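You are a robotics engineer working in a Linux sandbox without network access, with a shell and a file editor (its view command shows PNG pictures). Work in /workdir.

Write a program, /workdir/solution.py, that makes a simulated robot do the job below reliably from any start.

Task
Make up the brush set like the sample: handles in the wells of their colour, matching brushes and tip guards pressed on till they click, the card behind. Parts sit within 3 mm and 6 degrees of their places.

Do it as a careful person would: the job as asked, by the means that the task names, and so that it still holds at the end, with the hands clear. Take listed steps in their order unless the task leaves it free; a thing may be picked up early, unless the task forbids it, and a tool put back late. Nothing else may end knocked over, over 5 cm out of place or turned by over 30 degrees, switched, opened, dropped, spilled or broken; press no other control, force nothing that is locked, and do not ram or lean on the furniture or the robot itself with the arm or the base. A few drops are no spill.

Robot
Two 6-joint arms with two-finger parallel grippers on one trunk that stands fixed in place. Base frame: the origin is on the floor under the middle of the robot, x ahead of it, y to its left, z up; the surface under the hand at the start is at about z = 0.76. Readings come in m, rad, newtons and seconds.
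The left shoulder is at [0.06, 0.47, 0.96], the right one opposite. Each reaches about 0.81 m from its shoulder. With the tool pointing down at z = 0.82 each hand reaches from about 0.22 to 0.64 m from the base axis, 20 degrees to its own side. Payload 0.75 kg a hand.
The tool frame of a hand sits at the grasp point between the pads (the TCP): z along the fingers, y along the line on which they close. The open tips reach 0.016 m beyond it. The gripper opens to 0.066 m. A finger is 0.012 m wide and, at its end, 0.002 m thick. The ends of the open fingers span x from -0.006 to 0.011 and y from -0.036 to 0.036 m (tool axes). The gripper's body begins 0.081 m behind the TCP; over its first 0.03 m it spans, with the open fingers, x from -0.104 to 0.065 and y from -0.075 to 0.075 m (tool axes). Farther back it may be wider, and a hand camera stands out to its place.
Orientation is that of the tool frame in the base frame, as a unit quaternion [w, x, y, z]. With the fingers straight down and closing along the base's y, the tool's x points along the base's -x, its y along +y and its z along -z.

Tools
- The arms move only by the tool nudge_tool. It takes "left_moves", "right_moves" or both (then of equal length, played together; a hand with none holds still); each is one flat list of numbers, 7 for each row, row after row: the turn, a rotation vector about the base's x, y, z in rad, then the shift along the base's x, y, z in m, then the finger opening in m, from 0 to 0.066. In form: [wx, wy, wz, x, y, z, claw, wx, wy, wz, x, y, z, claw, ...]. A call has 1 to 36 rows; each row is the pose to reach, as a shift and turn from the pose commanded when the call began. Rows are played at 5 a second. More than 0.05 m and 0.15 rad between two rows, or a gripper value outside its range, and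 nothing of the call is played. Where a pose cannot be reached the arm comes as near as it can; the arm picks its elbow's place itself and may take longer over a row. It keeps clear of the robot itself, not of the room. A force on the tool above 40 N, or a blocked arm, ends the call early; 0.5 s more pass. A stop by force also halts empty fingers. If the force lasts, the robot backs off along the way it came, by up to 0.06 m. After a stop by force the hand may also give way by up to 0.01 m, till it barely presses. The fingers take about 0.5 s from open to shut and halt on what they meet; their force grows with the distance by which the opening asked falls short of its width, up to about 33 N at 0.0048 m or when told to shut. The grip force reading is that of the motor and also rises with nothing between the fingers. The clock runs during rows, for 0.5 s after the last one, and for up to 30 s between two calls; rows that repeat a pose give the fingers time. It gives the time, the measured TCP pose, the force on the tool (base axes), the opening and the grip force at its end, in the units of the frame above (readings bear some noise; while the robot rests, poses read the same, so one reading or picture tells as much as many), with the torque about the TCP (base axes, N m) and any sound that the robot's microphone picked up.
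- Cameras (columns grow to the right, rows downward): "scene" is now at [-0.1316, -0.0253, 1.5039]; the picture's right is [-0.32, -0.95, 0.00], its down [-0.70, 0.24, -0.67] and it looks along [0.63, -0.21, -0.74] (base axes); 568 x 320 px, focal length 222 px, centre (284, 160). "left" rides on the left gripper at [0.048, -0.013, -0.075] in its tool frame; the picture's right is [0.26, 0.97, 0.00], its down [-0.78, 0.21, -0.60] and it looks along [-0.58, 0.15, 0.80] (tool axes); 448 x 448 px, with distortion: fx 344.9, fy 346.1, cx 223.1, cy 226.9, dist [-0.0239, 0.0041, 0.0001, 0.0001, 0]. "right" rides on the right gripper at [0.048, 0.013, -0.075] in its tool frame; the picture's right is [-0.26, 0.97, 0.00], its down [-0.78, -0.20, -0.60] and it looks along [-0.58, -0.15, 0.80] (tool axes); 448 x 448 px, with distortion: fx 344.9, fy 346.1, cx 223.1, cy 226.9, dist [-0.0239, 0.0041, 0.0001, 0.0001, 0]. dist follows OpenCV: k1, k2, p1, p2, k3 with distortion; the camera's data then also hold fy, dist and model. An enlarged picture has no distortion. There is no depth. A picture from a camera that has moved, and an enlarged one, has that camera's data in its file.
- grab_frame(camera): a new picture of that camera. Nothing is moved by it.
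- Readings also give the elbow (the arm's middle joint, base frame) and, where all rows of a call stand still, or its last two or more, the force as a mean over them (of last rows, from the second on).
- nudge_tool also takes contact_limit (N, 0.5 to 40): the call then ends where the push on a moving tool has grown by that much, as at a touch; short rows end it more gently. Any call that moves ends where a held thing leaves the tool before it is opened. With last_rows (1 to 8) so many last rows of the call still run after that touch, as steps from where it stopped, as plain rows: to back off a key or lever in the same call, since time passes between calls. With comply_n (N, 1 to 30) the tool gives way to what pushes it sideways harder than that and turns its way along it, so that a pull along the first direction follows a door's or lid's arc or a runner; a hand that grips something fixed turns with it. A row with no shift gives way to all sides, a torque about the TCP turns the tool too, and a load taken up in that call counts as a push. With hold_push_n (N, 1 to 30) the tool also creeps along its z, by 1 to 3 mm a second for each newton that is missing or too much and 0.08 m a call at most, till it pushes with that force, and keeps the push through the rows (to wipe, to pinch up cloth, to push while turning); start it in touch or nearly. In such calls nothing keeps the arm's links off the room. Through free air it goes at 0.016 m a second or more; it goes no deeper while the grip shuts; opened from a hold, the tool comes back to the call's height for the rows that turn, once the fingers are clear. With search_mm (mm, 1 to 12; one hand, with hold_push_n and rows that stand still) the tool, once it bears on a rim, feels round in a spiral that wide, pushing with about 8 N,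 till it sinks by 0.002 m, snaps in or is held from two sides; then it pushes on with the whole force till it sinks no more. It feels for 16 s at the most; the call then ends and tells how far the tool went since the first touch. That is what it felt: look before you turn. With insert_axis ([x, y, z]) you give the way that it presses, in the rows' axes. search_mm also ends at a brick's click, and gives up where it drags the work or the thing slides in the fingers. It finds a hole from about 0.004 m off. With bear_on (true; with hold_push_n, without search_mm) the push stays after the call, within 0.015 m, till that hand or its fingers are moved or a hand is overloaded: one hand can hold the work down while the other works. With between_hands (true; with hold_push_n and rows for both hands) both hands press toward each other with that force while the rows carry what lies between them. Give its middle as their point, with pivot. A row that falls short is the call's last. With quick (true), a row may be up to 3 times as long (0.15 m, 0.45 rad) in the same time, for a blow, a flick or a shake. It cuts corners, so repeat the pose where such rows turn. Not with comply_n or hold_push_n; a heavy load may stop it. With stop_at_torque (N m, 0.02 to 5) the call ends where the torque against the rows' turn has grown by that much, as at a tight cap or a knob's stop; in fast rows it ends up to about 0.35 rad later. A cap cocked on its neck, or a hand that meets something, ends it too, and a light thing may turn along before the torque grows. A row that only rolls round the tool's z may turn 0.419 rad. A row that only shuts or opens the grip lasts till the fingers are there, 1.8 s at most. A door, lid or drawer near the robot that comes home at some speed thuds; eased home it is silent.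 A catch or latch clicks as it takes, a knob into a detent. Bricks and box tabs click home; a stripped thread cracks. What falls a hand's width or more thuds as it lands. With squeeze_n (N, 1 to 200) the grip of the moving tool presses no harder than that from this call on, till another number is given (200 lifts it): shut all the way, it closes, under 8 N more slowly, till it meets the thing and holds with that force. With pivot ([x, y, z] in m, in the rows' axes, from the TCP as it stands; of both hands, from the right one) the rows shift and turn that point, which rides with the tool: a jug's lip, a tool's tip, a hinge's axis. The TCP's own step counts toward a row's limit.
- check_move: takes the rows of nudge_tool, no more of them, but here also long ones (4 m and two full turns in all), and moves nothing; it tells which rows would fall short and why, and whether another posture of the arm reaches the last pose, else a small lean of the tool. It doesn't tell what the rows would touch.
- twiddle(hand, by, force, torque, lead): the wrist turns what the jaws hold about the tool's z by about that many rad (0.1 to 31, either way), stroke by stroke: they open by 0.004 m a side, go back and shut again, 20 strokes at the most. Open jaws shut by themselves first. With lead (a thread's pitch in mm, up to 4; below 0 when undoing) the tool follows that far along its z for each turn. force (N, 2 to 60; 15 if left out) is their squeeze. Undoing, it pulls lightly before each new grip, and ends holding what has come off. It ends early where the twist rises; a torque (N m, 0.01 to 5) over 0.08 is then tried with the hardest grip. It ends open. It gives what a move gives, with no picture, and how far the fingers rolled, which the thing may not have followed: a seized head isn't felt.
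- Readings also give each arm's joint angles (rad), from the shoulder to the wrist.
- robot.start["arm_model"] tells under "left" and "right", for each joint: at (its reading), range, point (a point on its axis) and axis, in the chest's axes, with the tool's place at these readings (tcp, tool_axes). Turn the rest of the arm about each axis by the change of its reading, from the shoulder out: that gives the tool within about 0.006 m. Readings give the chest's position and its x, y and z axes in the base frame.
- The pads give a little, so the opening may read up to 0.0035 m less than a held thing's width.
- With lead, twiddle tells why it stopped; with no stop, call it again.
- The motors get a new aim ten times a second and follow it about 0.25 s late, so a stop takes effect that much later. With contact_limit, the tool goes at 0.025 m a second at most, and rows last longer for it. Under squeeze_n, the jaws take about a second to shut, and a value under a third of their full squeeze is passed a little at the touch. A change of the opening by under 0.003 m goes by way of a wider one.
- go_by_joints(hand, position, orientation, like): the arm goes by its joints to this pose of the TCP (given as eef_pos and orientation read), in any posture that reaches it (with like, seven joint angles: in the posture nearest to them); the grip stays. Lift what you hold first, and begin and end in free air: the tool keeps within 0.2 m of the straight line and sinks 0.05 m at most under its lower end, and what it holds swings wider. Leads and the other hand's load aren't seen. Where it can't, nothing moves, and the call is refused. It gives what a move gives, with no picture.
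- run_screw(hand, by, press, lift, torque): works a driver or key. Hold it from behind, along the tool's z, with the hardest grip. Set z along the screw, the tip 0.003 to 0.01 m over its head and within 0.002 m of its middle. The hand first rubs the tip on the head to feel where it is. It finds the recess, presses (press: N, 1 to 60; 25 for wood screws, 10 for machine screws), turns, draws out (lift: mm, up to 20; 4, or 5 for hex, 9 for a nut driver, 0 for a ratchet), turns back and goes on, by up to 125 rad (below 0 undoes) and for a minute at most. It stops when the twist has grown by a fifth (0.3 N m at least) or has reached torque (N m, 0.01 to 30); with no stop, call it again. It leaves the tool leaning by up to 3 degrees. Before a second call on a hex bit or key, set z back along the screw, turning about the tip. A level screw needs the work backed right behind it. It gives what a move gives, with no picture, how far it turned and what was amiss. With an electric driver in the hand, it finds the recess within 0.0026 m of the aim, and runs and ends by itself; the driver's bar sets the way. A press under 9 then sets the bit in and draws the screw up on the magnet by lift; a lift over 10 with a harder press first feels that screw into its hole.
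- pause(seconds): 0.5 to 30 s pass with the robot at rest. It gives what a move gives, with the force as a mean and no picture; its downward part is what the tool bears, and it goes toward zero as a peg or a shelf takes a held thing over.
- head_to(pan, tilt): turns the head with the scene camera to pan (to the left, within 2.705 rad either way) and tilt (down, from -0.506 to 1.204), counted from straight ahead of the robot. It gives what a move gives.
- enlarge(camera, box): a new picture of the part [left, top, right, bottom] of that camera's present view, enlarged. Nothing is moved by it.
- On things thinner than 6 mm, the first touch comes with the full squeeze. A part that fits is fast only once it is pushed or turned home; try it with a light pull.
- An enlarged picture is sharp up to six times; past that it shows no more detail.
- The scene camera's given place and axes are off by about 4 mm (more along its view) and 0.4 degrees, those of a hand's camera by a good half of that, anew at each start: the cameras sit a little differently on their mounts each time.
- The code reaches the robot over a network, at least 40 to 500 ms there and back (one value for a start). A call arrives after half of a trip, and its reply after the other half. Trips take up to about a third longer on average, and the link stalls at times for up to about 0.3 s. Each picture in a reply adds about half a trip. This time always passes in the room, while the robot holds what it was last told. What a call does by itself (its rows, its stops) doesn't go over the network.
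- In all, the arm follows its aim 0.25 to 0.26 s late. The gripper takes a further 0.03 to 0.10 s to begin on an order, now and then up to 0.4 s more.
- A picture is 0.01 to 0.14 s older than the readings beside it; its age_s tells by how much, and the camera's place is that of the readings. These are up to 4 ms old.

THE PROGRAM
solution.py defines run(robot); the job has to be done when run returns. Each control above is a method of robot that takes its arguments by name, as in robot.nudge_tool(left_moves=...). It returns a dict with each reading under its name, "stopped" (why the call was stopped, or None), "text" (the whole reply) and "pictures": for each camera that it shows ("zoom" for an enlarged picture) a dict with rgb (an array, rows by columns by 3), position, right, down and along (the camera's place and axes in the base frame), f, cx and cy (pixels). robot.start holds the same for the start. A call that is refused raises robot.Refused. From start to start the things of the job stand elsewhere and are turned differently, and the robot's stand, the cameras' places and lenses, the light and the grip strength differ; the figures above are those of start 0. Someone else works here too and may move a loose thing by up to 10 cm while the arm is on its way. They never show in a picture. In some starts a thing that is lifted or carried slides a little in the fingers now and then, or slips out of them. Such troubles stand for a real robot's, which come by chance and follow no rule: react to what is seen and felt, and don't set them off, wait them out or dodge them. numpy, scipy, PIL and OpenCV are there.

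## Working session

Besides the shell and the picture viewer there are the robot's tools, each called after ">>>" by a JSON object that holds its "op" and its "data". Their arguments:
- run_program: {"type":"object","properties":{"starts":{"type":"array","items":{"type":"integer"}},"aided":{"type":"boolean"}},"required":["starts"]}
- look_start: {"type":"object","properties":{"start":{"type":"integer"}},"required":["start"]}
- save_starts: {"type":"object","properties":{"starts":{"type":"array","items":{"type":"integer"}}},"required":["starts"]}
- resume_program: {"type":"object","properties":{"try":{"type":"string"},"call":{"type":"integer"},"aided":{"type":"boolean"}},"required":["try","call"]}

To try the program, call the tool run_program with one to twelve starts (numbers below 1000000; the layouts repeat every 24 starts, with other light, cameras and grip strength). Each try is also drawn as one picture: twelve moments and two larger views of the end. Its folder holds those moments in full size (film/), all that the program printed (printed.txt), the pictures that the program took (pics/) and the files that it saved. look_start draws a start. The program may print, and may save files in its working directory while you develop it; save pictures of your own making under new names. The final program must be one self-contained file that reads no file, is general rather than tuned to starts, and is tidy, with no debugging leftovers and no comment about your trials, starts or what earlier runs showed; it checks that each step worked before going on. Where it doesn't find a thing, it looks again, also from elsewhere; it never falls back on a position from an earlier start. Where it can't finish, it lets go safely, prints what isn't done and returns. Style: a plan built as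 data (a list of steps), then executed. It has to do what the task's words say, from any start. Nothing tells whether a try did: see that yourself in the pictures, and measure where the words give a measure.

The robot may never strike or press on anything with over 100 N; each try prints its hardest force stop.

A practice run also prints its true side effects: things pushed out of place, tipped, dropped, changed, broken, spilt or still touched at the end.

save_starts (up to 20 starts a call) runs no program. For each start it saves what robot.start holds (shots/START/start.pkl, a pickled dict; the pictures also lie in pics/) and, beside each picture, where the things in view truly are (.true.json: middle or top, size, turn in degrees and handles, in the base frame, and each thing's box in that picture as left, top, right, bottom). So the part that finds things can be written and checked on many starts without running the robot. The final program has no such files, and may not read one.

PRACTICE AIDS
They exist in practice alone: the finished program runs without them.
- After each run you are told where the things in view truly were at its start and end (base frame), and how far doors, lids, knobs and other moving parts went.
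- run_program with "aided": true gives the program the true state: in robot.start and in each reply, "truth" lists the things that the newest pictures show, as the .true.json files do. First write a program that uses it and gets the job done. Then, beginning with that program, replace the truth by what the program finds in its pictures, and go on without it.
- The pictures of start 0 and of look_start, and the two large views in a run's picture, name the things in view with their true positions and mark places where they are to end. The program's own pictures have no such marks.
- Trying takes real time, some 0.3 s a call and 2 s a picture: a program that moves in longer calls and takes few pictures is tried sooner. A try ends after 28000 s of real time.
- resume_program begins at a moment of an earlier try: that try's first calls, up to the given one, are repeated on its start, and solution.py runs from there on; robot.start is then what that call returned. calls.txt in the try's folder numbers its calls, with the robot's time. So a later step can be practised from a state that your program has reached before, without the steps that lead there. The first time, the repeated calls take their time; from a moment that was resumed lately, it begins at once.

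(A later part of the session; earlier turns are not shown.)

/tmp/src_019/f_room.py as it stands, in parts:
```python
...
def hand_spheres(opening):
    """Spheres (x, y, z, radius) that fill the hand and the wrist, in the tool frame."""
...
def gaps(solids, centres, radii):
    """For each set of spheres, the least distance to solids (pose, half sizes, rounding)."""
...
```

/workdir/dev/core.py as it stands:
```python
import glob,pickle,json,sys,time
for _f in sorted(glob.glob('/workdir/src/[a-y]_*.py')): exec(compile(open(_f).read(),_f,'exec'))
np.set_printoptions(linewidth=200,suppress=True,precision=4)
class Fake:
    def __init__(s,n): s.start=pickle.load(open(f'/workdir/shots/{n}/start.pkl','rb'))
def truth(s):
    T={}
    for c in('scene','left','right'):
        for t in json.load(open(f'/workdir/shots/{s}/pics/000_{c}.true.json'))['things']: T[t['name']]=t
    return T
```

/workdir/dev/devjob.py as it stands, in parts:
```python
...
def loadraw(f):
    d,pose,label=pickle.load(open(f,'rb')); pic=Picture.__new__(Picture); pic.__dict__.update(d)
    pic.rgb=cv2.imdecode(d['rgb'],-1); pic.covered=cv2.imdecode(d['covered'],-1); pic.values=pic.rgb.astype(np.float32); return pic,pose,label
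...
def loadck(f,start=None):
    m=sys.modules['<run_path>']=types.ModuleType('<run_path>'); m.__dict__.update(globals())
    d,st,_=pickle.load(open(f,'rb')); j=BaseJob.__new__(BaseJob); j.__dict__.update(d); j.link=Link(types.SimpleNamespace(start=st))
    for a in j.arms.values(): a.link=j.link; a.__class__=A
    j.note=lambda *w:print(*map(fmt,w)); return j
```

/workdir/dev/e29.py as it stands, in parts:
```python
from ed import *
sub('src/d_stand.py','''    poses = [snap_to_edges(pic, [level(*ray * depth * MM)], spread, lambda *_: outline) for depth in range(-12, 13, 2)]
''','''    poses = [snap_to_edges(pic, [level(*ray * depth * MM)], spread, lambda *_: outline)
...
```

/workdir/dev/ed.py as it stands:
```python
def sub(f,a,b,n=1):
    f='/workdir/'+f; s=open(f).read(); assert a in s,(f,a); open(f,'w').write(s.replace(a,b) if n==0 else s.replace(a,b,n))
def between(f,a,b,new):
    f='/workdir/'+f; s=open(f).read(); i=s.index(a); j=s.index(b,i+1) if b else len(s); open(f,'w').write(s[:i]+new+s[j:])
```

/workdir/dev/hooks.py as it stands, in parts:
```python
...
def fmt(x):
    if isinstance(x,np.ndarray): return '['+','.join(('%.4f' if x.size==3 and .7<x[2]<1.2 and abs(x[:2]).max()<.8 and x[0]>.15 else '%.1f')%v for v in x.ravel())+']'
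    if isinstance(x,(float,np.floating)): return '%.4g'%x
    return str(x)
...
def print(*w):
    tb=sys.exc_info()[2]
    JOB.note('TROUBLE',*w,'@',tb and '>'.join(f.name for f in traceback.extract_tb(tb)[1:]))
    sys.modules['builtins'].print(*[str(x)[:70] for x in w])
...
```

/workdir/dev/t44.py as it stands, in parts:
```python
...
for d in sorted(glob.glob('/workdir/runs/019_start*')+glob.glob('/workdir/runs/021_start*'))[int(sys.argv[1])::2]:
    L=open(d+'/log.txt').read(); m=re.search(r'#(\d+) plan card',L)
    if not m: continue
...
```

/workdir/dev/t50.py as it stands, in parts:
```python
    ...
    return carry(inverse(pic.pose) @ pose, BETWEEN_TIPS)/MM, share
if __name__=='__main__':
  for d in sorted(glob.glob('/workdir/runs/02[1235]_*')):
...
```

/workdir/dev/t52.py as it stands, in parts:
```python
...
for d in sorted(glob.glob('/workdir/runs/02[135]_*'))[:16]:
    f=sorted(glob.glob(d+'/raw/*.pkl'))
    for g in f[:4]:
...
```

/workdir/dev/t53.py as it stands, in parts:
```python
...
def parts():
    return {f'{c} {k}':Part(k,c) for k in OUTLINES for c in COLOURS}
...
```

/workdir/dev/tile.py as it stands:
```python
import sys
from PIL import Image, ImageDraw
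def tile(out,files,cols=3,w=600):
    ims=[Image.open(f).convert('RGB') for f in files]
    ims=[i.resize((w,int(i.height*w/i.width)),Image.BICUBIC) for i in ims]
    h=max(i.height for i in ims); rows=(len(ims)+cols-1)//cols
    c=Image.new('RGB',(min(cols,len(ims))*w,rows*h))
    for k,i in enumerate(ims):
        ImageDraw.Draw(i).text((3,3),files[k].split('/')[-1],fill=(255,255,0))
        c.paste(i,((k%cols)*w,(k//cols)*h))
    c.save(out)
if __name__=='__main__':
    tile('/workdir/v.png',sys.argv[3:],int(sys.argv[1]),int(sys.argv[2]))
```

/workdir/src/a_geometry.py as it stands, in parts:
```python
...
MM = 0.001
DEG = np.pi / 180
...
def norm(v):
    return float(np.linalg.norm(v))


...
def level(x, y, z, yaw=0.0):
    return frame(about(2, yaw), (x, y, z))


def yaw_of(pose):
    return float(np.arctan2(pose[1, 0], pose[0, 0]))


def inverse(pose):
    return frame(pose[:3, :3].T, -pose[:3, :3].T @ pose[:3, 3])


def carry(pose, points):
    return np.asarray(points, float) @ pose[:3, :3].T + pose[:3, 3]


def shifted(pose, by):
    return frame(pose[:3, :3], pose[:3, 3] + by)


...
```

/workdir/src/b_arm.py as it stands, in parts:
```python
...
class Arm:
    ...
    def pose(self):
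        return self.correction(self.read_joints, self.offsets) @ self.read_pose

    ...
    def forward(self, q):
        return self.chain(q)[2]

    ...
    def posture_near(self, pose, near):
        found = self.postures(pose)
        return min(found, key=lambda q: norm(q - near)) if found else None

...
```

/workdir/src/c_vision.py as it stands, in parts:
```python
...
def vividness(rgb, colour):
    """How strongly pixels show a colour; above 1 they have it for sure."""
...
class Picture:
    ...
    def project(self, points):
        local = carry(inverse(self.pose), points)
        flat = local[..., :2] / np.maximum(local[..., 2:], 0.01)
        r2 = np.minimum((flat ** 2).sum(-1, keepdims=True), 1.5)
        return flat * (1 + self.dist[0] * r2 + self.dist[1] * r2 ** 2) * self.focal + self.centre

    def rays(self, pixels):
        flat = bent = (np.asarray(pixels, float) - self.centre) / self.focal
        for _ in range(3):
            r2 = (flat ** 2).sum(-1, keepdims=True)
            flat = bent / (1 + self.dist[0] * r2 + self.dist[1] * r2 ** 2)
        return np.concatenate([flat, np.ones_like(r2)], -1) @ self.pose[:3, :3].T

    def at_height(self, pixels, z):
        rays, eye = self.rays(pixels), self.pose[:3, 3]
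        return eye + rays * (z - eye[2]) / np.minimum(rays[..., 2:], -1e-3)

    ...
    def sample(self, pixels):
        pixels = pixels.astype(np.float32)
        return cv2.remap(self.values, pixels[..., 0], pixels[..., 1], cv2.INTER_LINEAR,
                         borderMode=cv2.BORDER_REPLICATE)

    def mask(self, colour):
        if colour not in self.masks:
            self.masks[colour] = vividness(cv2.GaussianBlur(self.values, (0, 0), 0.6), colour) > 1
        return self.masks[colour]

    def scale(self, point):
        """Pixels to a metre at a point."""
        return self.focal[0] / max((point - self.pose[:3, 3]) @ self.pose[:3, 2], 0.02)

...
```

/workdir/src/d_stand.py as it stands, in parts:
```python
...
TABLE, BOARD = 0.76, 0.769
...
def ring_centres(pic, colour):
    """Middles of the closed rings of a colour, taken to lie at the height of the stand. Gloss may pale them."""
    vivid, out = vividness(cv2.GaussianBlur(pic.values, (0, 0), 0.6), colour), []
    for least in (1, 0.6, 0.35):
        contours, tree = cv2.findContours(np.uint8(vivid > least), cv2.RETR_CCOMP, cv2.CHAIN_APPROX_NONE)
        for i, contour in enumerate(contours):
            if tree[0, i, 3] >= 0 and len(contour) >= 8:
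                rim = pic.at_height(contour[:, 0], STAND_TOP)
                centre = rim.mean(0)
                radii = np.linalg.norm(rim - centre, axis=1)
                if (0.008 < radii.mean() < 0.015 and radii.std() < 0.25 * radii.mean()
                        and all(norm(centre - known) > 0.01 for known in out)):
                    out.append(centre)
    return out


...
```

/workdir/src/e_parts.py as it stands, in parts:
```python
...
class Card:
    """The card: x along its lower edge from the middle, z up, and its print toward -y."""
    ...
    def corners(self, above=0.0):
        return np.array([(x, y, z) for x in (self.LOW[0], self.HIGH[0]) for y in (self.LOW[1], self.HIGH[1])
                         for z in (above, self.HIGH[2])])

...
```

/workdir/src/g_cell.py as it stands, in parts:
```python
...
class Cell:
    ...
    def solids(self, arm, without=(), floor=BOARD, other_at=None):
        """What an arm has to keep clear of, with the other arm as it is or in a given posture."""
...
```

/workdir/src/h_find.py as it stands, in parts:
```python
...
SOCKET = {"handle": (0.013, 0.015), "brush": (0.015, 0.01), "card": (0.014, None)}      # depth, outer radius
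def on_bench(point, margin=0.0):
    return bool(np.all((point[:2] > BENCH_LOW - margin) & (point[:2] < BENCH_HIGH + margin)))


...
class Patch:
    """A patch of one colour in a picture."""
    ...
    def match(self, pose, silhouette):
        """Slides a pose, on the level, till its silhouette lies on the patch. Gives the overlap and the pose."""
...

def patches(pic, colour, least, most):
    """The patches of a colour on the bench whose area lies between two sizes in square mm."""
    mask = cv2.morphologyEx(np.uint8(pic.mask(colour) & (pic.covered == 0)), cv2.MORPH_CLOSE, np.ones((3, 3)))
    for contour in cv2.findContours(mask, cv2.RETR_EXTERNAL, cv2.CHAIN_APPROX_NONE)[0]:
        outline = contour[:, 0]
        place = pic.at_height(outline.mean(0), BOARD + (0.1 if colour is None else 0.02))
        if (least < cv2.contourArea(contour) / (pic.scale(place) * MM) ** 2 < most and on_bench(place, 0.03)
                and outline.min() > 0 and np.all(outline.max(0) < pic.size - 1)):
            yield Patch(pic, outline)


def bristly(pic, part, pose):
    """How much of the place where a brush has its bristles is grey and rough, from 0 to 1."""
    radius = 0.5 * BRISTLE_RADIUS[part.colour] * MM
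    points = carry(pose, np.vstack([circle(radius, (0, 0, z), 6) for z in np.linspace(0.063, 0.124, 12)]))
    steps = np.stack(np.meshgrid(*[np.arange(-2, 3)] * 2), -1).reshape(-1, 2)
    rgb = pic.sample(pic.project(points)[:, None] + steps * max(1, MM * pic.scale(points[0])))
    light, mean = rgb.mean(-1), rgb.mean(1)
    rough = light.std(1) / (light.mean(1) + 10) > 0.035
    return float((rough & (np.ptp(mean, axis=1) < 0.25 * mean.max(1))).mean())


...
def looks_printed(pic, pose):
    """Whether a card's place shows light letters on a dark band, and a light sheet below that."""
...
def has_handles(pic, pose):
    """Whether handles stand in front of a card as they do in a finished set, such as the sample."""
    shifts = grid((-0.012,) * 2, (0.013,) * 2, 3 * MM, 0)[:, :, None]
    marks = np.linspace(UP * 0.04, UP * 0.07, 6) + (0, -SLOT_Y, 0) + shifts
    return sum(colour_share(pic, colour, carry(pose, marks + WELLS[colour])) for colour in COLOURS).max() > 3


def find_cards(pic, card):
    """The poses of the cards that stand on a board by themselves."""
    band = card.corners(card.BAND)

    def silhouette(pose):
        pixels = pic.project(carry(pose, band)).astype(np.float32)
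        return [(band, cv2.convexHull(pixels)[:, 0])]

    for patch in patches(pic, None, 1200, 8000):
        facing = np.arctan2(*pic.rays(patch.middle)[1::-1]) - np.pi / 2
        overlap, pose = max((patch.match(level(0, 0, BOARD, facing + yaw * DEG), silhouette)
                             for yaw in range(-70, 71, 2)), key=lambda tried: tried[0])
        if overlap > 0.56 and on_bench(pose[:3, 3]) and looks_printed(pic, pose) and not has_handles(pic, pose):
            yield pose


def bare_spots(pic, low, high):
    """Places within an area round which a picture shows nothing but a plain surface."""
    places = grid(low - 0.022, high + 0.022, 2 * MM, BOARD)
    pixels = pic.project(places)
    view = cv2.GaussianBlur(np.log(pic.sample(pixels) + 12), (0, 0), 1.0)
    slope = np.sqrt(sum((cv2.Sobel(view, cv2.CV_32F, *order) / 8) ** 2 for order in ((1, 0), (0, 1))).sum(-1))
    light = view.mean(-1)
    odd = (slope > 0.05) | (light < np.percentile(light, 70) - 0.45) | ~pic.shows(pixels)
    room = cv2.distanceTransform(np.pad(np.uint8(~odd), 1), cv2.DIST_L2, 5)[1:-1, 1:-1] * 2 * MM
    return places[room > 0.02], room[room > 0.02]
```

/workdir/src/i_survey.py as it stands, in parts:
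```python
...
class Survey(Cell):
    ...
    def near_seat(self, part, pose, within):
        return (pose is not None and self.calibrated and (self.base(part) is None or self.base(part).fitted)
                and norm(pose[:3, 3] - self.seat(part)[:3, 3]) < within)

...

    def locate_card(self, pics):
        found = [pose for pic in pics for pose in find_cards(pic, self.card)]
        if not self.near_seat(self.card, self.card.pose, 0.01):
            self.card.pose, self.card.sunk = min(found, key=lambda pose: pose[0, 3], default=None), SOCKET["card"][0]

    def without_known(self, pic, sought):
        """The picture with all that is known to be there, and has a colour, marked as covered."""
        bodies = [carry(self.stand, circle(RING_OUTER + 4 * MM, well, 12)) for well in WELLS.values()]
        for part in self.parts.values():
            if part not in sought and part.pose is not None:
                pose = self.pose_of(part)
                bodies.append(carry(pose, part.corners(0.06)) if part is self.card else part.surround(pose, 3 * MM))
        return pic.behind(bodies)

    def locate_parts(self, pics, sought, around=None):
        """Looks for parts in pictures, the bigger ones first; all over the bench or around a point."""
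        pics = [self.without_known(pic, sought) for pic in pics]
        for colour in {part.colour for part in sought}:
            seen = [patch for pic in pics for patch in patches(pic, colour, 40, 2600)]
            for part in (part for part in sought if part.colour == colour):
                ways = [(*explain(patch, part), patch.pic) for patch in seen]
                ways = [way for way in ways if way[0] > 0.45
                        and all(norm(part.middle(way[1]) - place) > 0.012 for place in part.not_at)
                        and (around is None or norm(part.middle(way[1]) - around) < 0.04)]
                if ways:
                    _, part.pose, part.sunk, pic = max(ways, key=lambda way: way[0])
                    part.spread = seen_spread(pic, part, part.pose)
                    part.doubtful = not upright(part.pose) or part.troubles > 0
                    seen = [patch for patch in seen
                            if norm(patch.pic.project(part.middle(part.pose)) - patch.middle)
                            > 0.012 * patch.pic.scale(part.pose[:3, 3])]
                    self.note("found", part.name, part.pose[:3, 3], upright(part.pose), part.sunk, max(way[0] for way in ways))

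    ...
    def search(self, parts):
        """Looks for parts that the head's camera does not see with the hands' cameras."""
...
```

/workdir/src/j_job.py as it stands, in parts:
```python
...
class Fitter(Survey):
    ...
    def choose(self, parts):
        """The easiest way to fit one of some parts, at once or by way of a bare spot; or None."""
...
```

View /workdir/v.png

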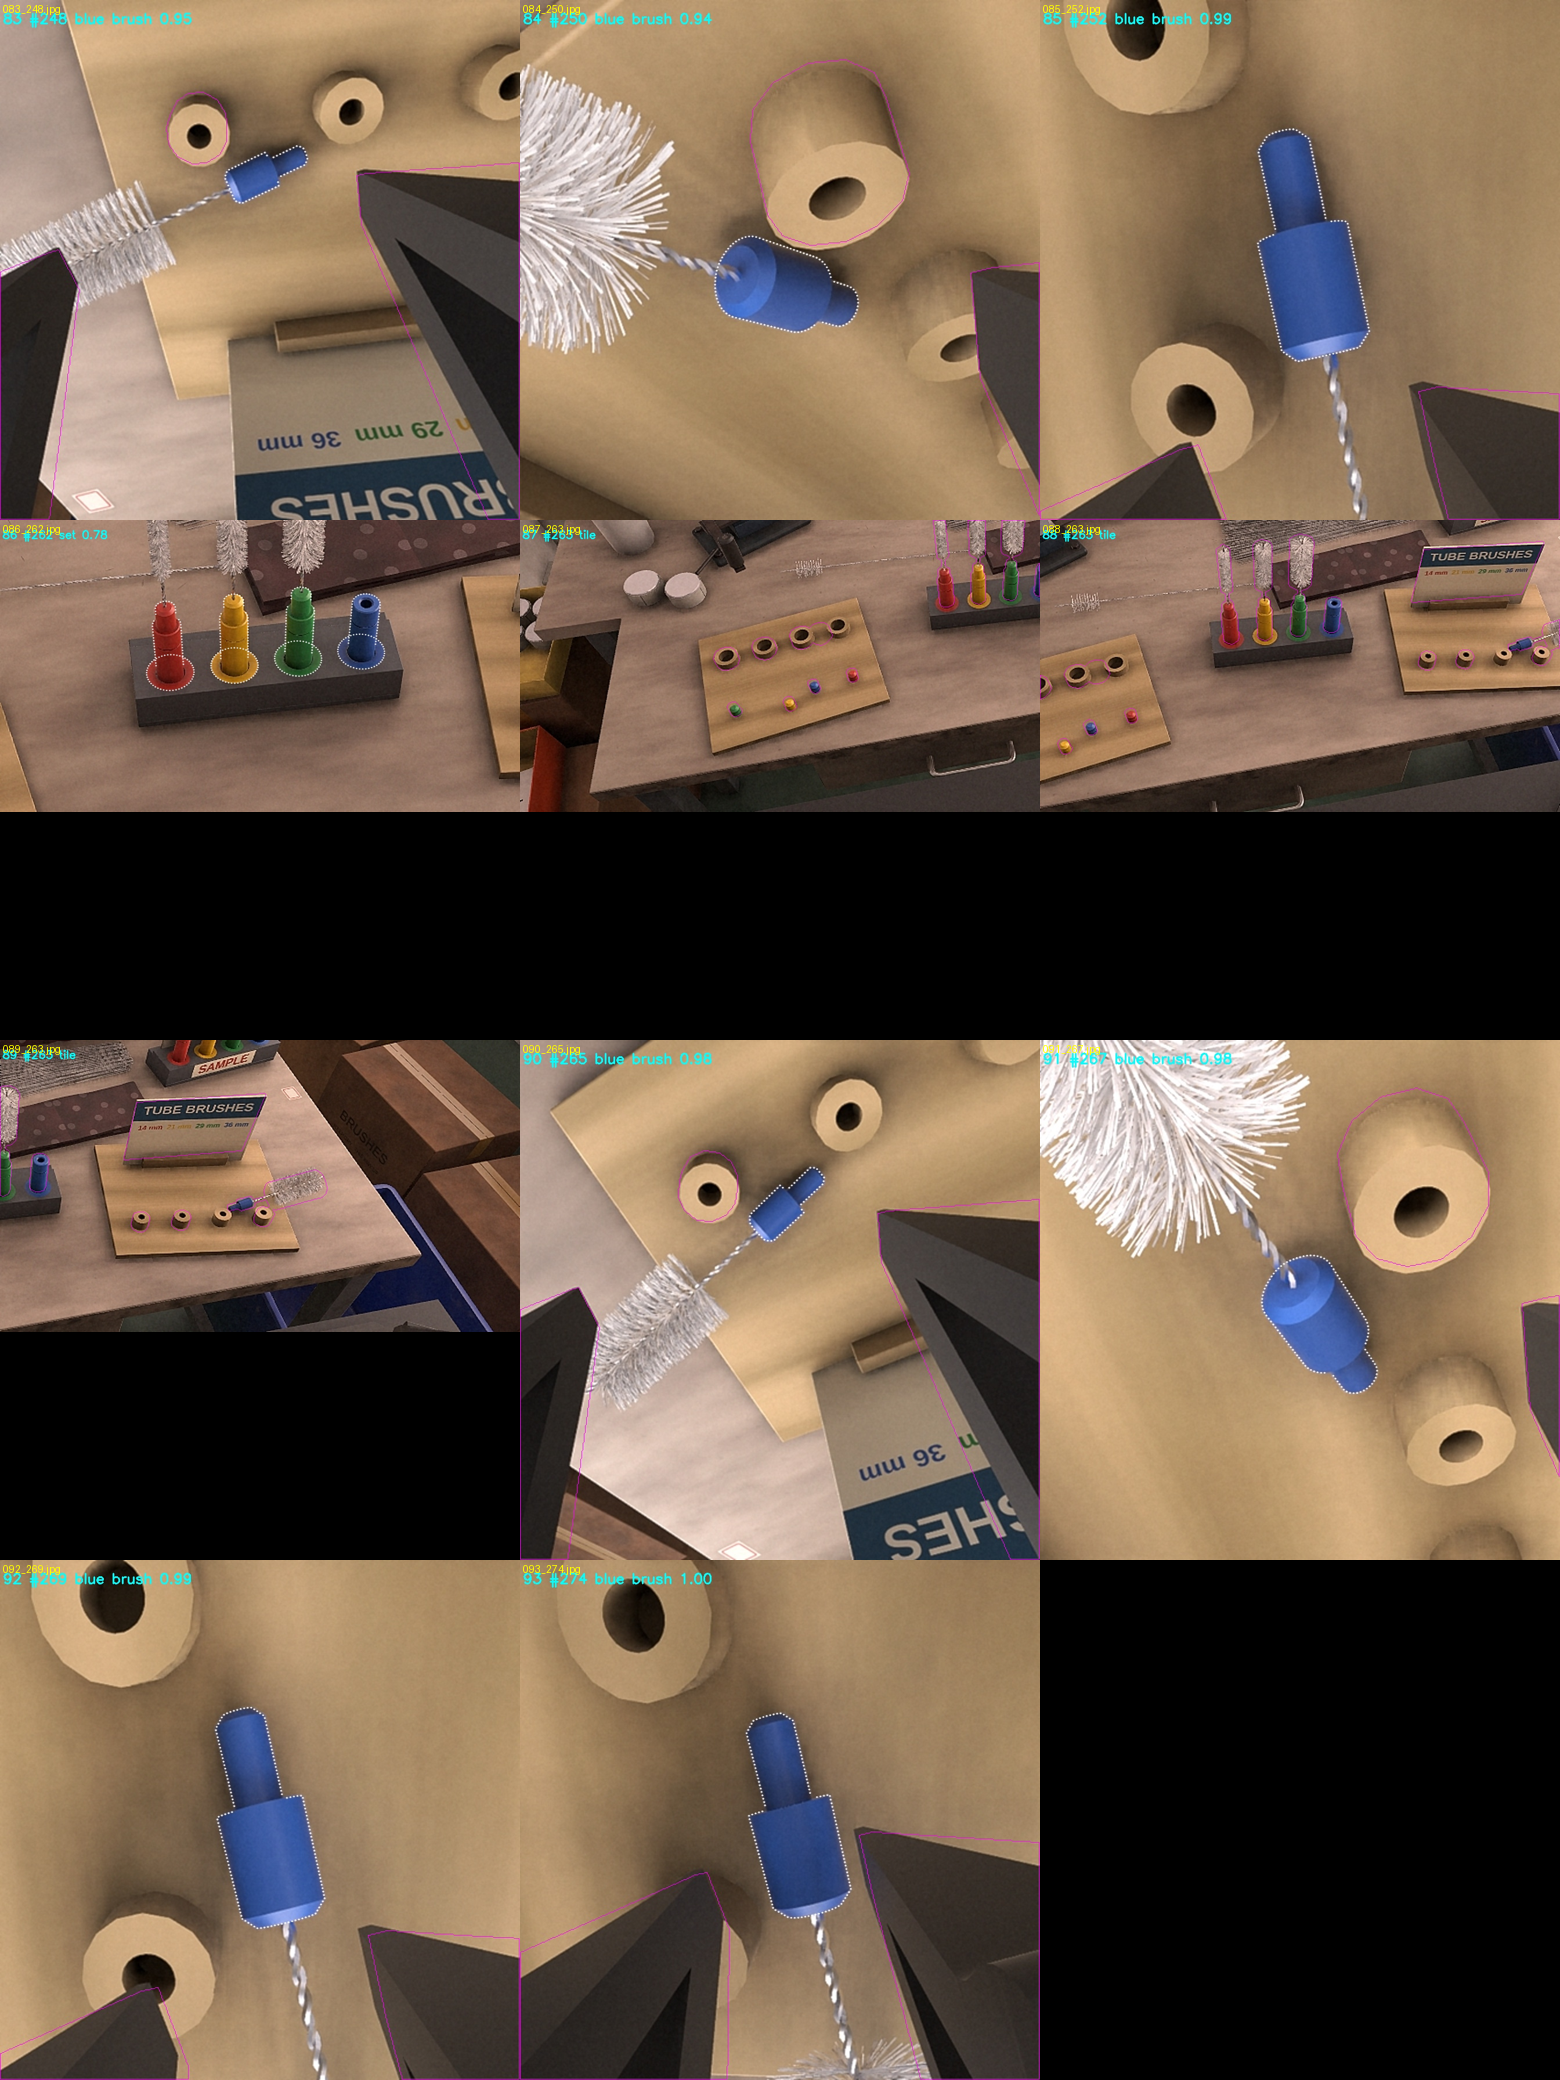

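```bash
cd /workdir/dev; cat > t54.py <<'E'
from devjob import *
j=loadck('/workdir/runs/026_start137/ck_250.pkl')
p=j.parts['brush','blue']
pl=j.choose([p]); arm=pl.arm; q=pl.posture
print('card model',fmt(j.card.pose[:3,3]),yaw_of(j.card.pose)/DEG)
true=level(0.491,-0.438,BOARD,-99*DEG)
tool=arm.forward(q); print('tilt',np.arccos(-(inverse(p.pose)@tool)[2,2])/DEG)
for back in (0,0.014,0.025,0.039,0.055):
    qq=arm.posture_near(shifted(tool,-tool[:3,2]*back),q)
    S=hand_spheres(0.024); C=carry(arm.forward(qq),S[:,:3])
    for name,pose in(('model',j.card.pose),('true',true)):
        g=gaps(j.card.solids(pose),C[:,None],S[:,3:]); i=g.argmin()
        print(back,name,'%.1f'%(g[i]/MM),S[i]/MM,fmt(C[i]))
E
python3 t54.py; grep -n "card \[" ../runs/026_*/log.txt | cut -c1-120
```

```text
plan blue brush right 5.983 [-0.1,0.5,1.9,0.2,1.0,1.3] 0.009 False
../runs/026_start101/log.txt:371: 596.1 #363 card [0.5107,-0.3745,0.7684] grasp [78.3,-0.0,76.1] 55
../runs/026_start109/log.txt:402: 843.4 #403 card [0.4864,-0.4149,0.7661] grasp [80.3,0.0,73.9] 78
../runs/026_start112/log.txt:398: 757.8 #399 card [0.4824,-0.4093,0.7666] grasp [80.3,0.0,73.9] 78
../runs/026_start113/log.txt:440: 805.3 #457 card [0.4877,-0.4388,0.7679] grasp [80.3,0.0,73.9] 78
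../runs/026_start118/log.txt:388: 659.8 #382 card [0.4383,-0.3659,0.7696] grasp [-76.0,-0.0,93.2] 35
../runs/026_start119/log.txt:427: 756.1 #432 card [0.5006,-0.4021,0.7683] grasp [-77.2,-0.0,92.7] 45
../runs/026_start120/log.txt:388: 673.4 #388 card [0.5115,-0.4027,0.7685] grasp [78.3,0.0,76.1] 55
../runs/026_start121/log.txt:421: 785.1 #426 card [0.4605,-0.3805,0.7642] grasp [-76.0,0.0,93.2] 35
../runs/026_start122/log.txt:367: 588.4 #360 card [0.4960,-0.4065,0.7688] grasp [79.3,-0.0,75.2] 65
../runs/026_start123/log.txt:393: 699.9 #388 card [0.5034,-0.3456,0.7674] grasp [78.3,-0.0,76.1] 55
../runs/026_start133/log.txt:417: 756.0 #421 card [0.4816,-0.4127,0.7671] grasp [80.3,0.0,73.9] 78
../runs/026_start137/log.txt:592: 851.1 #466 card [0.4878,-0.4383,0.7693] grasp [80.3,0.0,73.9] 78Traceback (most recent call last):
  File "/workdir/dev/t54.py", line 5, in <module>
    print('card model',fmt(j.card.pose[:3,3]),yaw_of(j.card.pose)/DEG)
                           ~~~~~~~~~~~^^^^^^
TypeError: 'NoneType' object is not subscriptable
```

```bash
cd /workdir/dev; cat > t55.py <<'E'
from devjob import *
card=Card()
def diag(pic):
    band = card.corners(card.BAND); out=[]
    def silhouette(pose):
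        pixels = pic.project(carry(pose, band)).astype(np.float32)
        return [(band, cv2.convexHull(pixels)[:, 0])]
    for patch in patches(pic, None, 600, 12000):
        facing = np.arctan2(*pic.rays(patch.middle)[1::-1]) - np.pi / 2
        overlap, pose = max((patch.match(level(0, 0, BOARD, facing + yaw * DEG), silhouette) for yaw in range(-70, 71, 2)), key=lambda tried: tried[0])
        def light(low, high):
            points = [[(x, 0, z) for x in np.linspace(-0.07, 0.07, 60)] for z in np.linspace(low, high, 10)]
            return pic.sample(pic.project(carry(pose, points))).mean(-1)
        b = light(0.088, 0.109); dark = np.percentile(b, 25)
        if pose[1,3]<-.28 and pose[0,3]<.56: out.append('ov %.2f %s let %.2f sheet %.2f hh %d'%(overlap,fmt(pose[:3,3]),(b>1.6*dark).mean(),np.median(light(.055,.075))/dark,has_handles(pic,pose)))
    return out
if __name__=='__main__':
  tot=bad=0
  for d in sorted(glob.glob('/workdir/runs/02[1256]_*')):
    L=open(d+'/log.txt').read()
    end=re.search(r'#(\d+) plan card',L); end=int(end[1]) if end else 9999
    groups={}
    for f in sorted(glob.glob(d+'/raw/*.pkl')):
        n=int(f[:-4].split('_')[-1])
        if n<=end and re.search(r'#%d spots'%n,L): groups.setdefault(n,[]).append(f)
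    for n,fs in groups.items():
        pics=[p for p,_,l in map(loadraw,fs) if l=='tile']
        for p in pics: p.covered*=0
        found=[x for p in pics for x in find_cards(p,card)]; tot+=1
        if not found: bad+=1; print(d[-12:],n,[diag(p) for p in pics[1:]],flush=True)
  print(tot,bad)
E
timeout 570 python3 t55.py
```

```text
026_start137 169 [['ov 0.39 [0.4927,-0.4176,0.7690] let 0.33 sheet 3.11 hh 0'], ['ov 0.41 [0.4929,-0.4180,0.7690] let 0.32 sheet 3.12 hh 0']]
250 1
```

```bash
cd /workdir/dev; cat > t56.py <<'E'
from devjob import *
from t55 import diag
d='/workdir/runs/026_start137'; ims=[]
for n in (31,169,263):
  for f in sorted(glob.glob(f'{d}/raw/*_{n}.pkl')):
    pic,_,l=loadraw(f)
    if l!='tile': continue
    pic.covered*=0; r=diag(pic); print(n,r)
    if r:
        c=pic.project(np.array([.49,-.438,.87])).astype(int); x,y=max(c[0]-110,0),max(c[1]-50,0)
        im=pic.rgb[y:y+100,x:x+220]; m=np.dstack([pic.mask(None)*255]*3).astype(np.uint8)[y:y+100,x:x+220]
        ims.append(cv2.resize(np.hstack([im,m]),(1320,300),interpolation=cv2.INTER_NEAREST))
cv2.imwrite('/workdir/v.png',np.vstack(ims[:4])[...,::-1])
E
python3 t56.py; grep -n "SURVEY" ../runs/026_start137/log.txt
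```

```text
31 []
31 ['ov 0.70 [0.4908,-0.4334,0.7690] let 0.36 sheet 3.18 hh 0']
31 ['ov 0.71 [0.4909,-0.4328,0.7690] let 0.33 sheet 3.19 hh 0']
169 []
169 ['ov 0.39 [0.4927,-0.4176,0.7690] let 0.33 sheet 3.11 hh 0']
169 ['ov 0.41 [0.4929,-0.4180,0.7690] let 0.32 sheet 3.12 hh 0']
263 []
263 ['ov 0.74 [0.4947,-0.4341,0.7690] let 0.36 sheet 3.12 hh 0']
263 ['ov 0.75 [0.4947,-0.4345,0.7690] let 0.36 sheet 3.16 hh 0']
2:   0.0 #0 SURVEY
29:  55.2 #27 SURVEY
157: 286.7 #163 SURVEY
260: 467.7 #256 SURVEY
375: 586.2 #323 SURVEY
572: 827.4 #457 SURVEY
640: 908.9 #495 SURVEY
```

View /workdir/v.png

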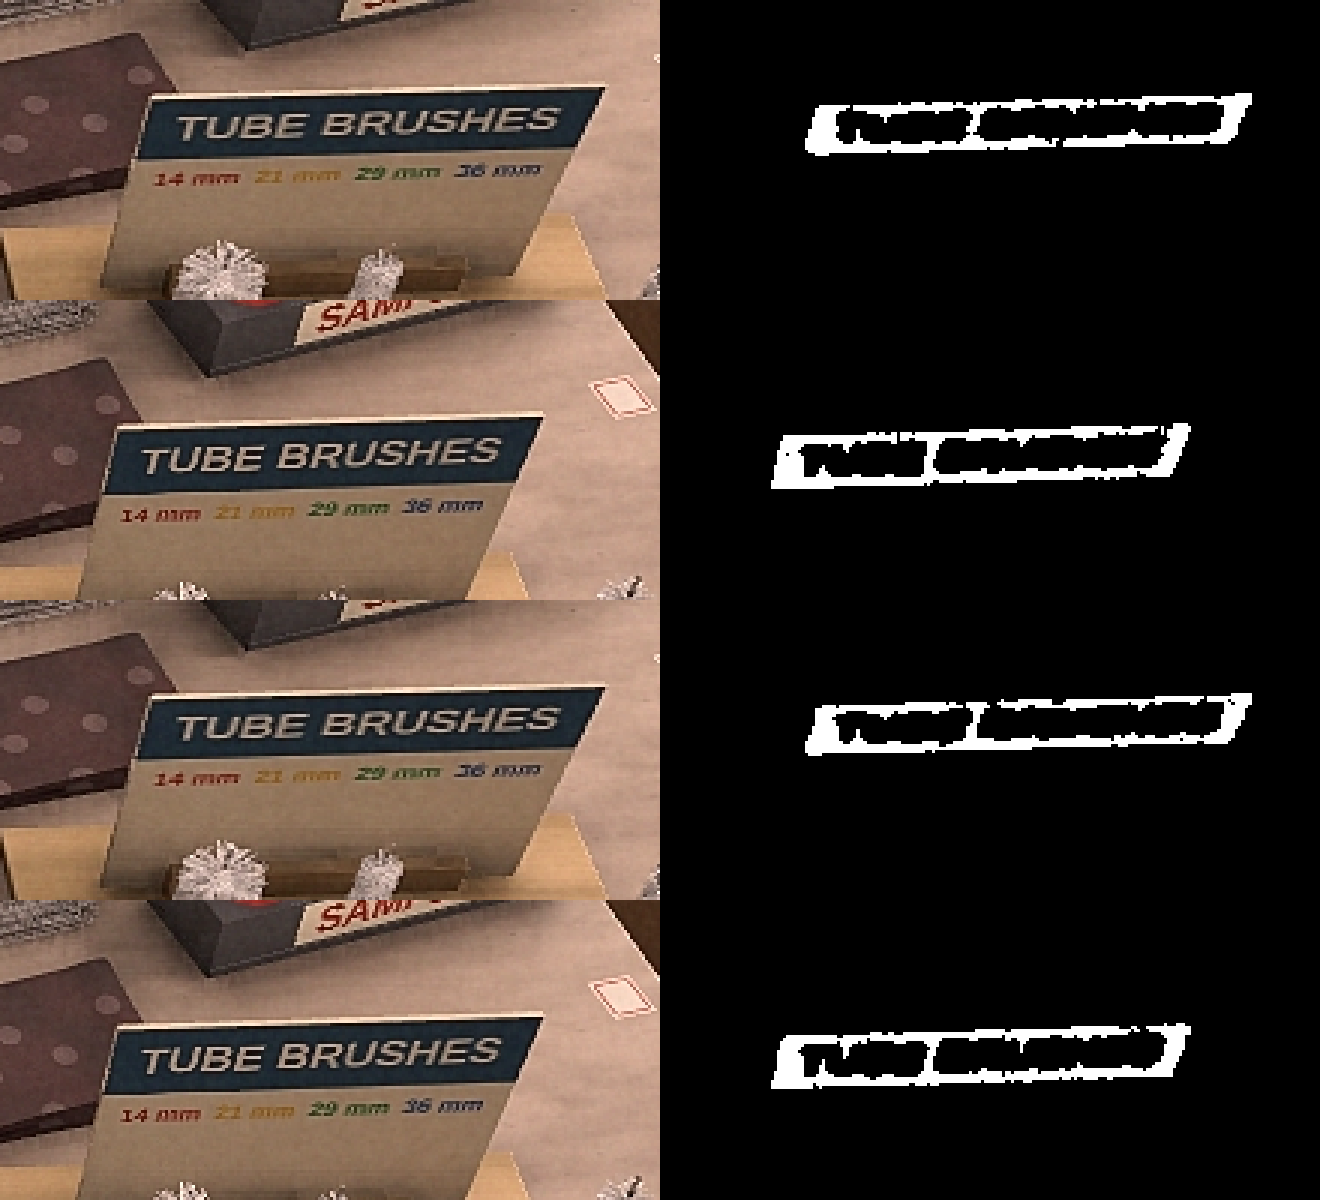

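```bash
cd /workdir/dev; cat > e30.py <<'E'
from ed import *
between('src/h_find.py','def patches(','def bristly(','''def patches(pic, mask, height, least, most):
    """The outlines of a mask's patches, so high over the bench, with an area between two sizes in square mm."""
    mask = cv2.morphologyEx(np.uint8(mask & (pic.covered == 0)), cv2.MORPH_CLOSE, np.ones((3, 3)))
    for contour in cv2.findContours(mask, cv2.RETR_EXTERNAL, cv2.CHAIN_APPROX_NONE)[0]:
        outline = contour[:, 0]
        place = pic.at_height(outline.mean(0), BOARD + height)
        if (least < cv2.contourArea(contour) / (pic.scale(place) * MM) ** 2 < most and on_bench(place, 0.03)
                and outline.min() > 0 and np.all(outline.max(0) < pic.size - 1)):
            yield outline


''')
between('src/h_find.py','def find_cards(','def bare_spots(','''def find_cards(pic, card):
    """The cards that stand on a board by themselves: how well the band of each fits, and its pose."""
    band, vivid = card.corners(card.BAND), pic.vivid(None)

    def silhouette(pose):
        pixels = pic.project(carry(pose, band)).astype(np.float32)
        return [(band, cv2.convexHull(pixels)[:, 0])]

    for outline in (outline for least in (1, 0.5, 0.1) for outline in patches(pic, vivid > least, 0.1, 800, 8000)):
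        patch = Patch(pic, cv2.convexHull(outline)[:, 0])
        facing = np.arctan2(*pic.rays(patch.middle)[1::-1]) - np.pi / 2
        overlap, pose = max((patch.match(level(0, 0, BOARD, facing + yaw * DEG), silhouette)
                             for yaw in range(-70, 71, 2)), key=lambda tried: tried[0])
        if overlap > 0.6 and on_bench(pose[:3, 3]) and looks_printed(pic, pose) and not has_handles(pic, pose):
            yield overlap, pose


''')
sub('src/c_vision.py','''    def mask(self, colour):
        if colour not in self.masks:
            self.masks[colour] = vividness(cv2.GaussianBlur(self.values, (0, 0), 0.6), colour) > 1
''','''    def vivid(self, colour):
        return vividness(cv2.GaussianBlur(self.values, (0, 0), 0.6), colour)

    def mask(self, colour):
        if colour not in self.masks:
            self.masks[colour] = self.vivid(colour) > 1
''')
sub('src/d_stand.py','vivid, out = vividness(cv2.GaussianBlur(pic.values, (0, 0), 0.6), colour), []','vivid, out = pic.vivid(colour), []')
sub('src/i_survey.py','''            seen = [patch for pic in pics for patch in patches(pic, colour, 40, 2600)]
''','''            seen = [Patch(pic, outline) for pic in pics for outline in patches(pic, pic.mask(colour), 0.02, 40, 2600)]
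''')
between('src/i_survey.py','    def locate_card(','    def without_known(','''    def locate_card(self, pics):
        """Looks for the nearest loose card. Unseen, it counts as where it was, till that is found wrong."""
        card = self.card
        if not self.near_seat(card, card.pose, 0.01):
            found = [(pose[0, 3] - 0.2 * overlap, pose) for pic in pics for overlap, pose in find_cards(pic, card)]
            _, card.pose = min(found, key=cost_of, default=(0, None if card.troubles else card.pose))
            card.sunk = SOCKET["card"][0]

''')
E
python3 e30.py; cat > t57.py <<'E'
from devjob import *
card=Card(); tot=bad=0; E=[]
for d in sorted(glob.glob('/workdir/runs/02[1256]_*')):
    L=open(d+'/log.txt').read()
    m=re.search(r'#(\d+) card (\[[^\]]*\])',L)
    if not m: continue
    end=int(m[1]); ref=np.array(eval(m[2]))
    ns=[int(n) for n in re.findall(r'#(\d+) spots',L) if 15<int(n)<end][1::2]
    for n in ns:
        pics=[p for p,_,l in map(loadraw,sorted(glob.glob(f'{d}/raw/*_{n}.pkl'))) if l=='tile']
        for p in pics: p.covered*=0
        t=time.time(); found=[(x[0,3]-.2*o,o,x) for p in pics for o,x in find_cards(p,card)]; tot+=1
        if not found: bad+=1; print(d[-12:],n,'none'); continue
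        _,o,x=min(found,key=cost_of); e=(x[:3,3]-ref)/MM; E.append(np.r_[e[:2],o,len(found),time.time()-t])
        if norm(e[:2])>8: print(d[-12:],n,len(found),'%.2f'%o,fmt(e),flush=True)
E=np.array(E); print(tot,bad,E.mean(0),E.std(0),E.min(0),E.max(0))
E
timeout 570 python3 t57.py
```

```text
/021_start37 154 6 0.83 [4.6,10.3,6.1]
/021_start37 377 6 0.84 [4.8,10.7,6.1]
/021_start37 426 6 0.84 [4.9,10.6,6.1]
/021_start45 152 3 0.85 [-0.7,10.0,6.4]
/021_start45 375 3 0.82 [-4.4,8.6,6.4]
/021_start46 141 6 0.84 [-7.6,-3.3,0.4]
/022_start69 155 3 0.89 [3.6,9.2,6.0]
/022_start69 394 3 0.89 [2.4,8.6,6.0]
025_start117 156 3 0.84 [0.4,9.1,8.4]
025_start117 387 3 0.84 [1.2,8.8,8.4]
026_start137 329 6 0.87 [7.3,3.9,-0.3]
77 0 [0.5078 3.4221 0.8632 5.7013 0.6185] [3.1197 3.7015 0.027  0.8837 0.1707] [-7.5888 -3.5786  0.8216  3.      0.3152] [ 7.3134 10.7069  0.9333  6.      1.089 ]
```

```bash
cd /workdir/dev; cat > t58.py <<'E'
import glob,re,numpy as np
M=[]
for f in sorted(glob.glob('/workdir/runs/02[01256]_*/log.txt')):
    L=open(f).read(); fitted=set(); found=None
    for l in L.split('\n'):
        m=re.search(r'settle \w+ (\d) \[([^\]]*)\]',l)
        if m:
            v=np.array(eval(m[2])); 
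            if np.linalg.norm(v)>7: print('settle',f.split('/')[-2],l[:70])
        m=re.search(r'fitted (\w+ \w+)',l)
        if m: fitted.add(m[1])
        if 'SURVEY' in l: found=set()
        m=re.search(r'found (\w+ \w+)',l)
        if m and found is not None: found.add(m[1])
        if ' spots ' in l and found is not None:
            miss={f'{c} {k}' for c in('red','yellow','green','blue') for k in('handle','brush','guard')}-found-fitted
            if miss and f.split('/')[-2] not in('025_start112','025_start113'): print(f.split('/')[-2],l.split()[1],miss)
            found=None
E
python3 t58.py | head -60
```

```text
020_start40 #420 {'red brush', 'blue handle', 'red handle', 'red guard', 'green guard', 'yellow brush', 'yellow handle', 'blue brush', 'green brush', 'yellow guard', 'blue guard', 'green handle'}
020_start40 #461 {'red brush', 'blue handle', 'red handle', 'red guard', 'green guard', 'yellow brush', 'yellow handle', 'blue brush', 'green brush', 'yellow guard', 'blue guard', 'green handle'}
settle 022_start71  686.1 #381 settle left 0 [-0.2,-0.3,-8.9] [1.4,19.1,-12.1,-1.8,11.9,2
settle 026_start137  464.7 #254 settle right 0 [17.6,-5.5,18.1] [-9.9,-40.0,-26.0,7.5,-10.
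```

```bash
cd /workdir/dev; sed -i 's/ck_250/ck_267/' t54.py; python3 t54.py; sed -n 436,475p ../runs/026_start119/log.txt | grep -v shows | cut -c1-180; cd ..; python3 dev/tile.py 3 520 $(ls runs/026_start119/fits/* | awk -F'[_.]' '$(NF-1)>=441 && $(NF-1)<=470' | grep -v _45[4-7] | head -9)
```

```text
plan blue brush right 9.858 [-0.1,0.3,2.2,0.2,0.7,1.2] 0.009 False
card model [0.4947,-0.4345,0.7690] -95.69171652172305
tilt 72.00000000000003
0 model 16.5 [ -9.  65. -91.  13.] [0.4566,-0.5042,0.8804]
0 true 9.1 [ -9.  65. -91.  13.] [0.4566,-0.5042,0.8804]
0.014 model 18.3 [ -9.  65. -91.  13.] [0.4563,-0.5060,0.8943]
0.014 true 11.4 [ -9.  65. -91.  13.] [0.4563,-0.5060,0.8943]
0.025 model 23.4 [ -9.  65. -91.  13.] [0.4561,-0.5074,0.9052]
0.025 true 17.6 [ -9.  65. -91.  13.] [0.4561,-0.5074,0.9052]
0.039 model 33.0 [ -9.  65. -91.  13.] [0.4558,-0.5093,0.9190]
0.039 true 28.4 [ -9.  65. -91.  13.] [0.4558,-0.5093,0.9190]
0.055 model 46.0 [ -9.  65. -91.  13.] [0.4555,-0.5114,0.9349]
0.055 true 42.5 [ -9.  65. -91.  13.] [0.4555,-0.5114,0.9349]
 799.3 #445 TROUBLE the card is not where it should be @ fit_card>slot_card>slot_card>sight_held_card>sight_card
 803.3 #447 CHECKPOINT
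 803.3 #447 SURVEY
 820.5 #454 stand score 3.112
 820.5 #455 set [-0.9,-0.7,1.4,-0.3,-0.2,-0.0] 0.75
 820.5 #456 spots [0.3240,-0.0340,0.7690] [0.3900,-0.0300,0.7690] [0.3240,-0.0700,0.7690] [0.4000,0.0380,0.7690] [0.4260,-0.0280,0.7690]
 820.5 #456 CHECKPOINT
 831.5 #458 set [-1.7,-1.4,0.5,-0.4,0.2,-0.3] 0.5316
 843.5 #461 set [0.3,-0.1,-0.6,0.1,0.1,0.1] 0.5787
 843.5 #462 band [2.5,-0.0,-2.5,0.0,-0.0,0.0]
 843.5 #462 card seen [-0.3,0.1,0.2,-0.2,0.5,1.0] off seat [1.0,20.1,40.3,-0.3,0.7,0.7]
 846.0 #463   card (0, 20, 22, 0) [-0.2 20.3 21.5] e [-0.5,0.1,-0.5] w1.8 F [2.6,6.8,-2.7] off [-7.2,18.9,21.8]
 852.5 #464   card (5, 6, 10, 5) [4.3 6.7 7.8] e [-0.7,0.6,-2.2] w1.8 F [0.4,1.3,1.9] off [1.5,7.4,14.9]
 854.3 #465 settle right 0 [-0.8,0.3,-1.7] [5.0,6.2,-2.5,7.0,-3.1,-5.1] [0.0,0.0,0.0,0.0,0.0,0.0] [-1.0,-1.0,-1.0,1.0,1.0,-1.0]
 856.1 #466 settle right 1 [0.2,-0.1,0.4] [-4.0,-1.8,-2.5,8.0,6.9,-5.1] [-2.5,-3.2,0.5,-0.8,3.0,-0.9] [-1.0,-1.0,-1.0,1.0,1.0,-1.0]
 858.0 #467   card (5, 6, 2, 5) [4.  6.  1.7] e [-0.4,-0.6,-0.3] w1.8 F [0.4,0.4,1.7] off [1.5,6.7,8.8]
 859.6 #468   card (5, -4.5, 1.5, 5) [ 3.5 -0.   1.4] e [-2.4,2.8,-0.1] w1.8 F [2.0,7.4,-4.1] off [3.0,1.1,8.5]
 861.0 #469   card (5, -3, -3.5, 5) [ 2.7 -0.2 -3.8] e [-2.4,1.3,-0.2] w1.8 F [-1.5,0.4,2.1] off [2.2,1.0,3.2]
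 862.2 #470   card (5, -1, -7, 5) [ 2.8  0.  -7.8] e [-1.9,0.0,-0.7] w1.8 F [-2.0,-3.4,2.1] off [2.3,1.1,-0.7]
 863.6 #471   card (-3.5, 0, -7, 5) [-0.7 -0.  -3.7] e [2.7,-0.1,3.3] w1.8 F [6.0,7.7,-5.2] off [-0.7,-1.4,3.9]
 865.9 #472   card (-2, 0, -14, 2.5) [ -0.4   0.3 -13.1] e [1.5,0.3,0.9] w1.8 F [-1.3,-2.7,2.2] off [-0.4,-0.3,-9.3]
 868.1 #473   card (-1.5, 0, -21.0, 0) [ -0.8   0.4 -20. ] e [0.7526,-0.2352,1.0169] w1.8 F [-0.9,-1.9,1.2] off [-0.9,-0.1,-20.0]
 868.1 #474 card seen [1.9,0.0,1.8,-0.1,-1.3,0.1] off seat [1.1,0.1,2.9,0.4,-1.3,-0.1]
 870.7 #475   card (-1.5, 0, -21.0, 0) [  0.3   0.2 -20.4] e [0.7,-0.4,0.6] w1.8 F [-0.7,-1.9,0.7] off [0.3,0.0,-20.1]
 874.6 #479 card corners [-0.7,-1.0]
 874.6 #479 CHECKPOINT
 874.6 #479 SURVEY
```

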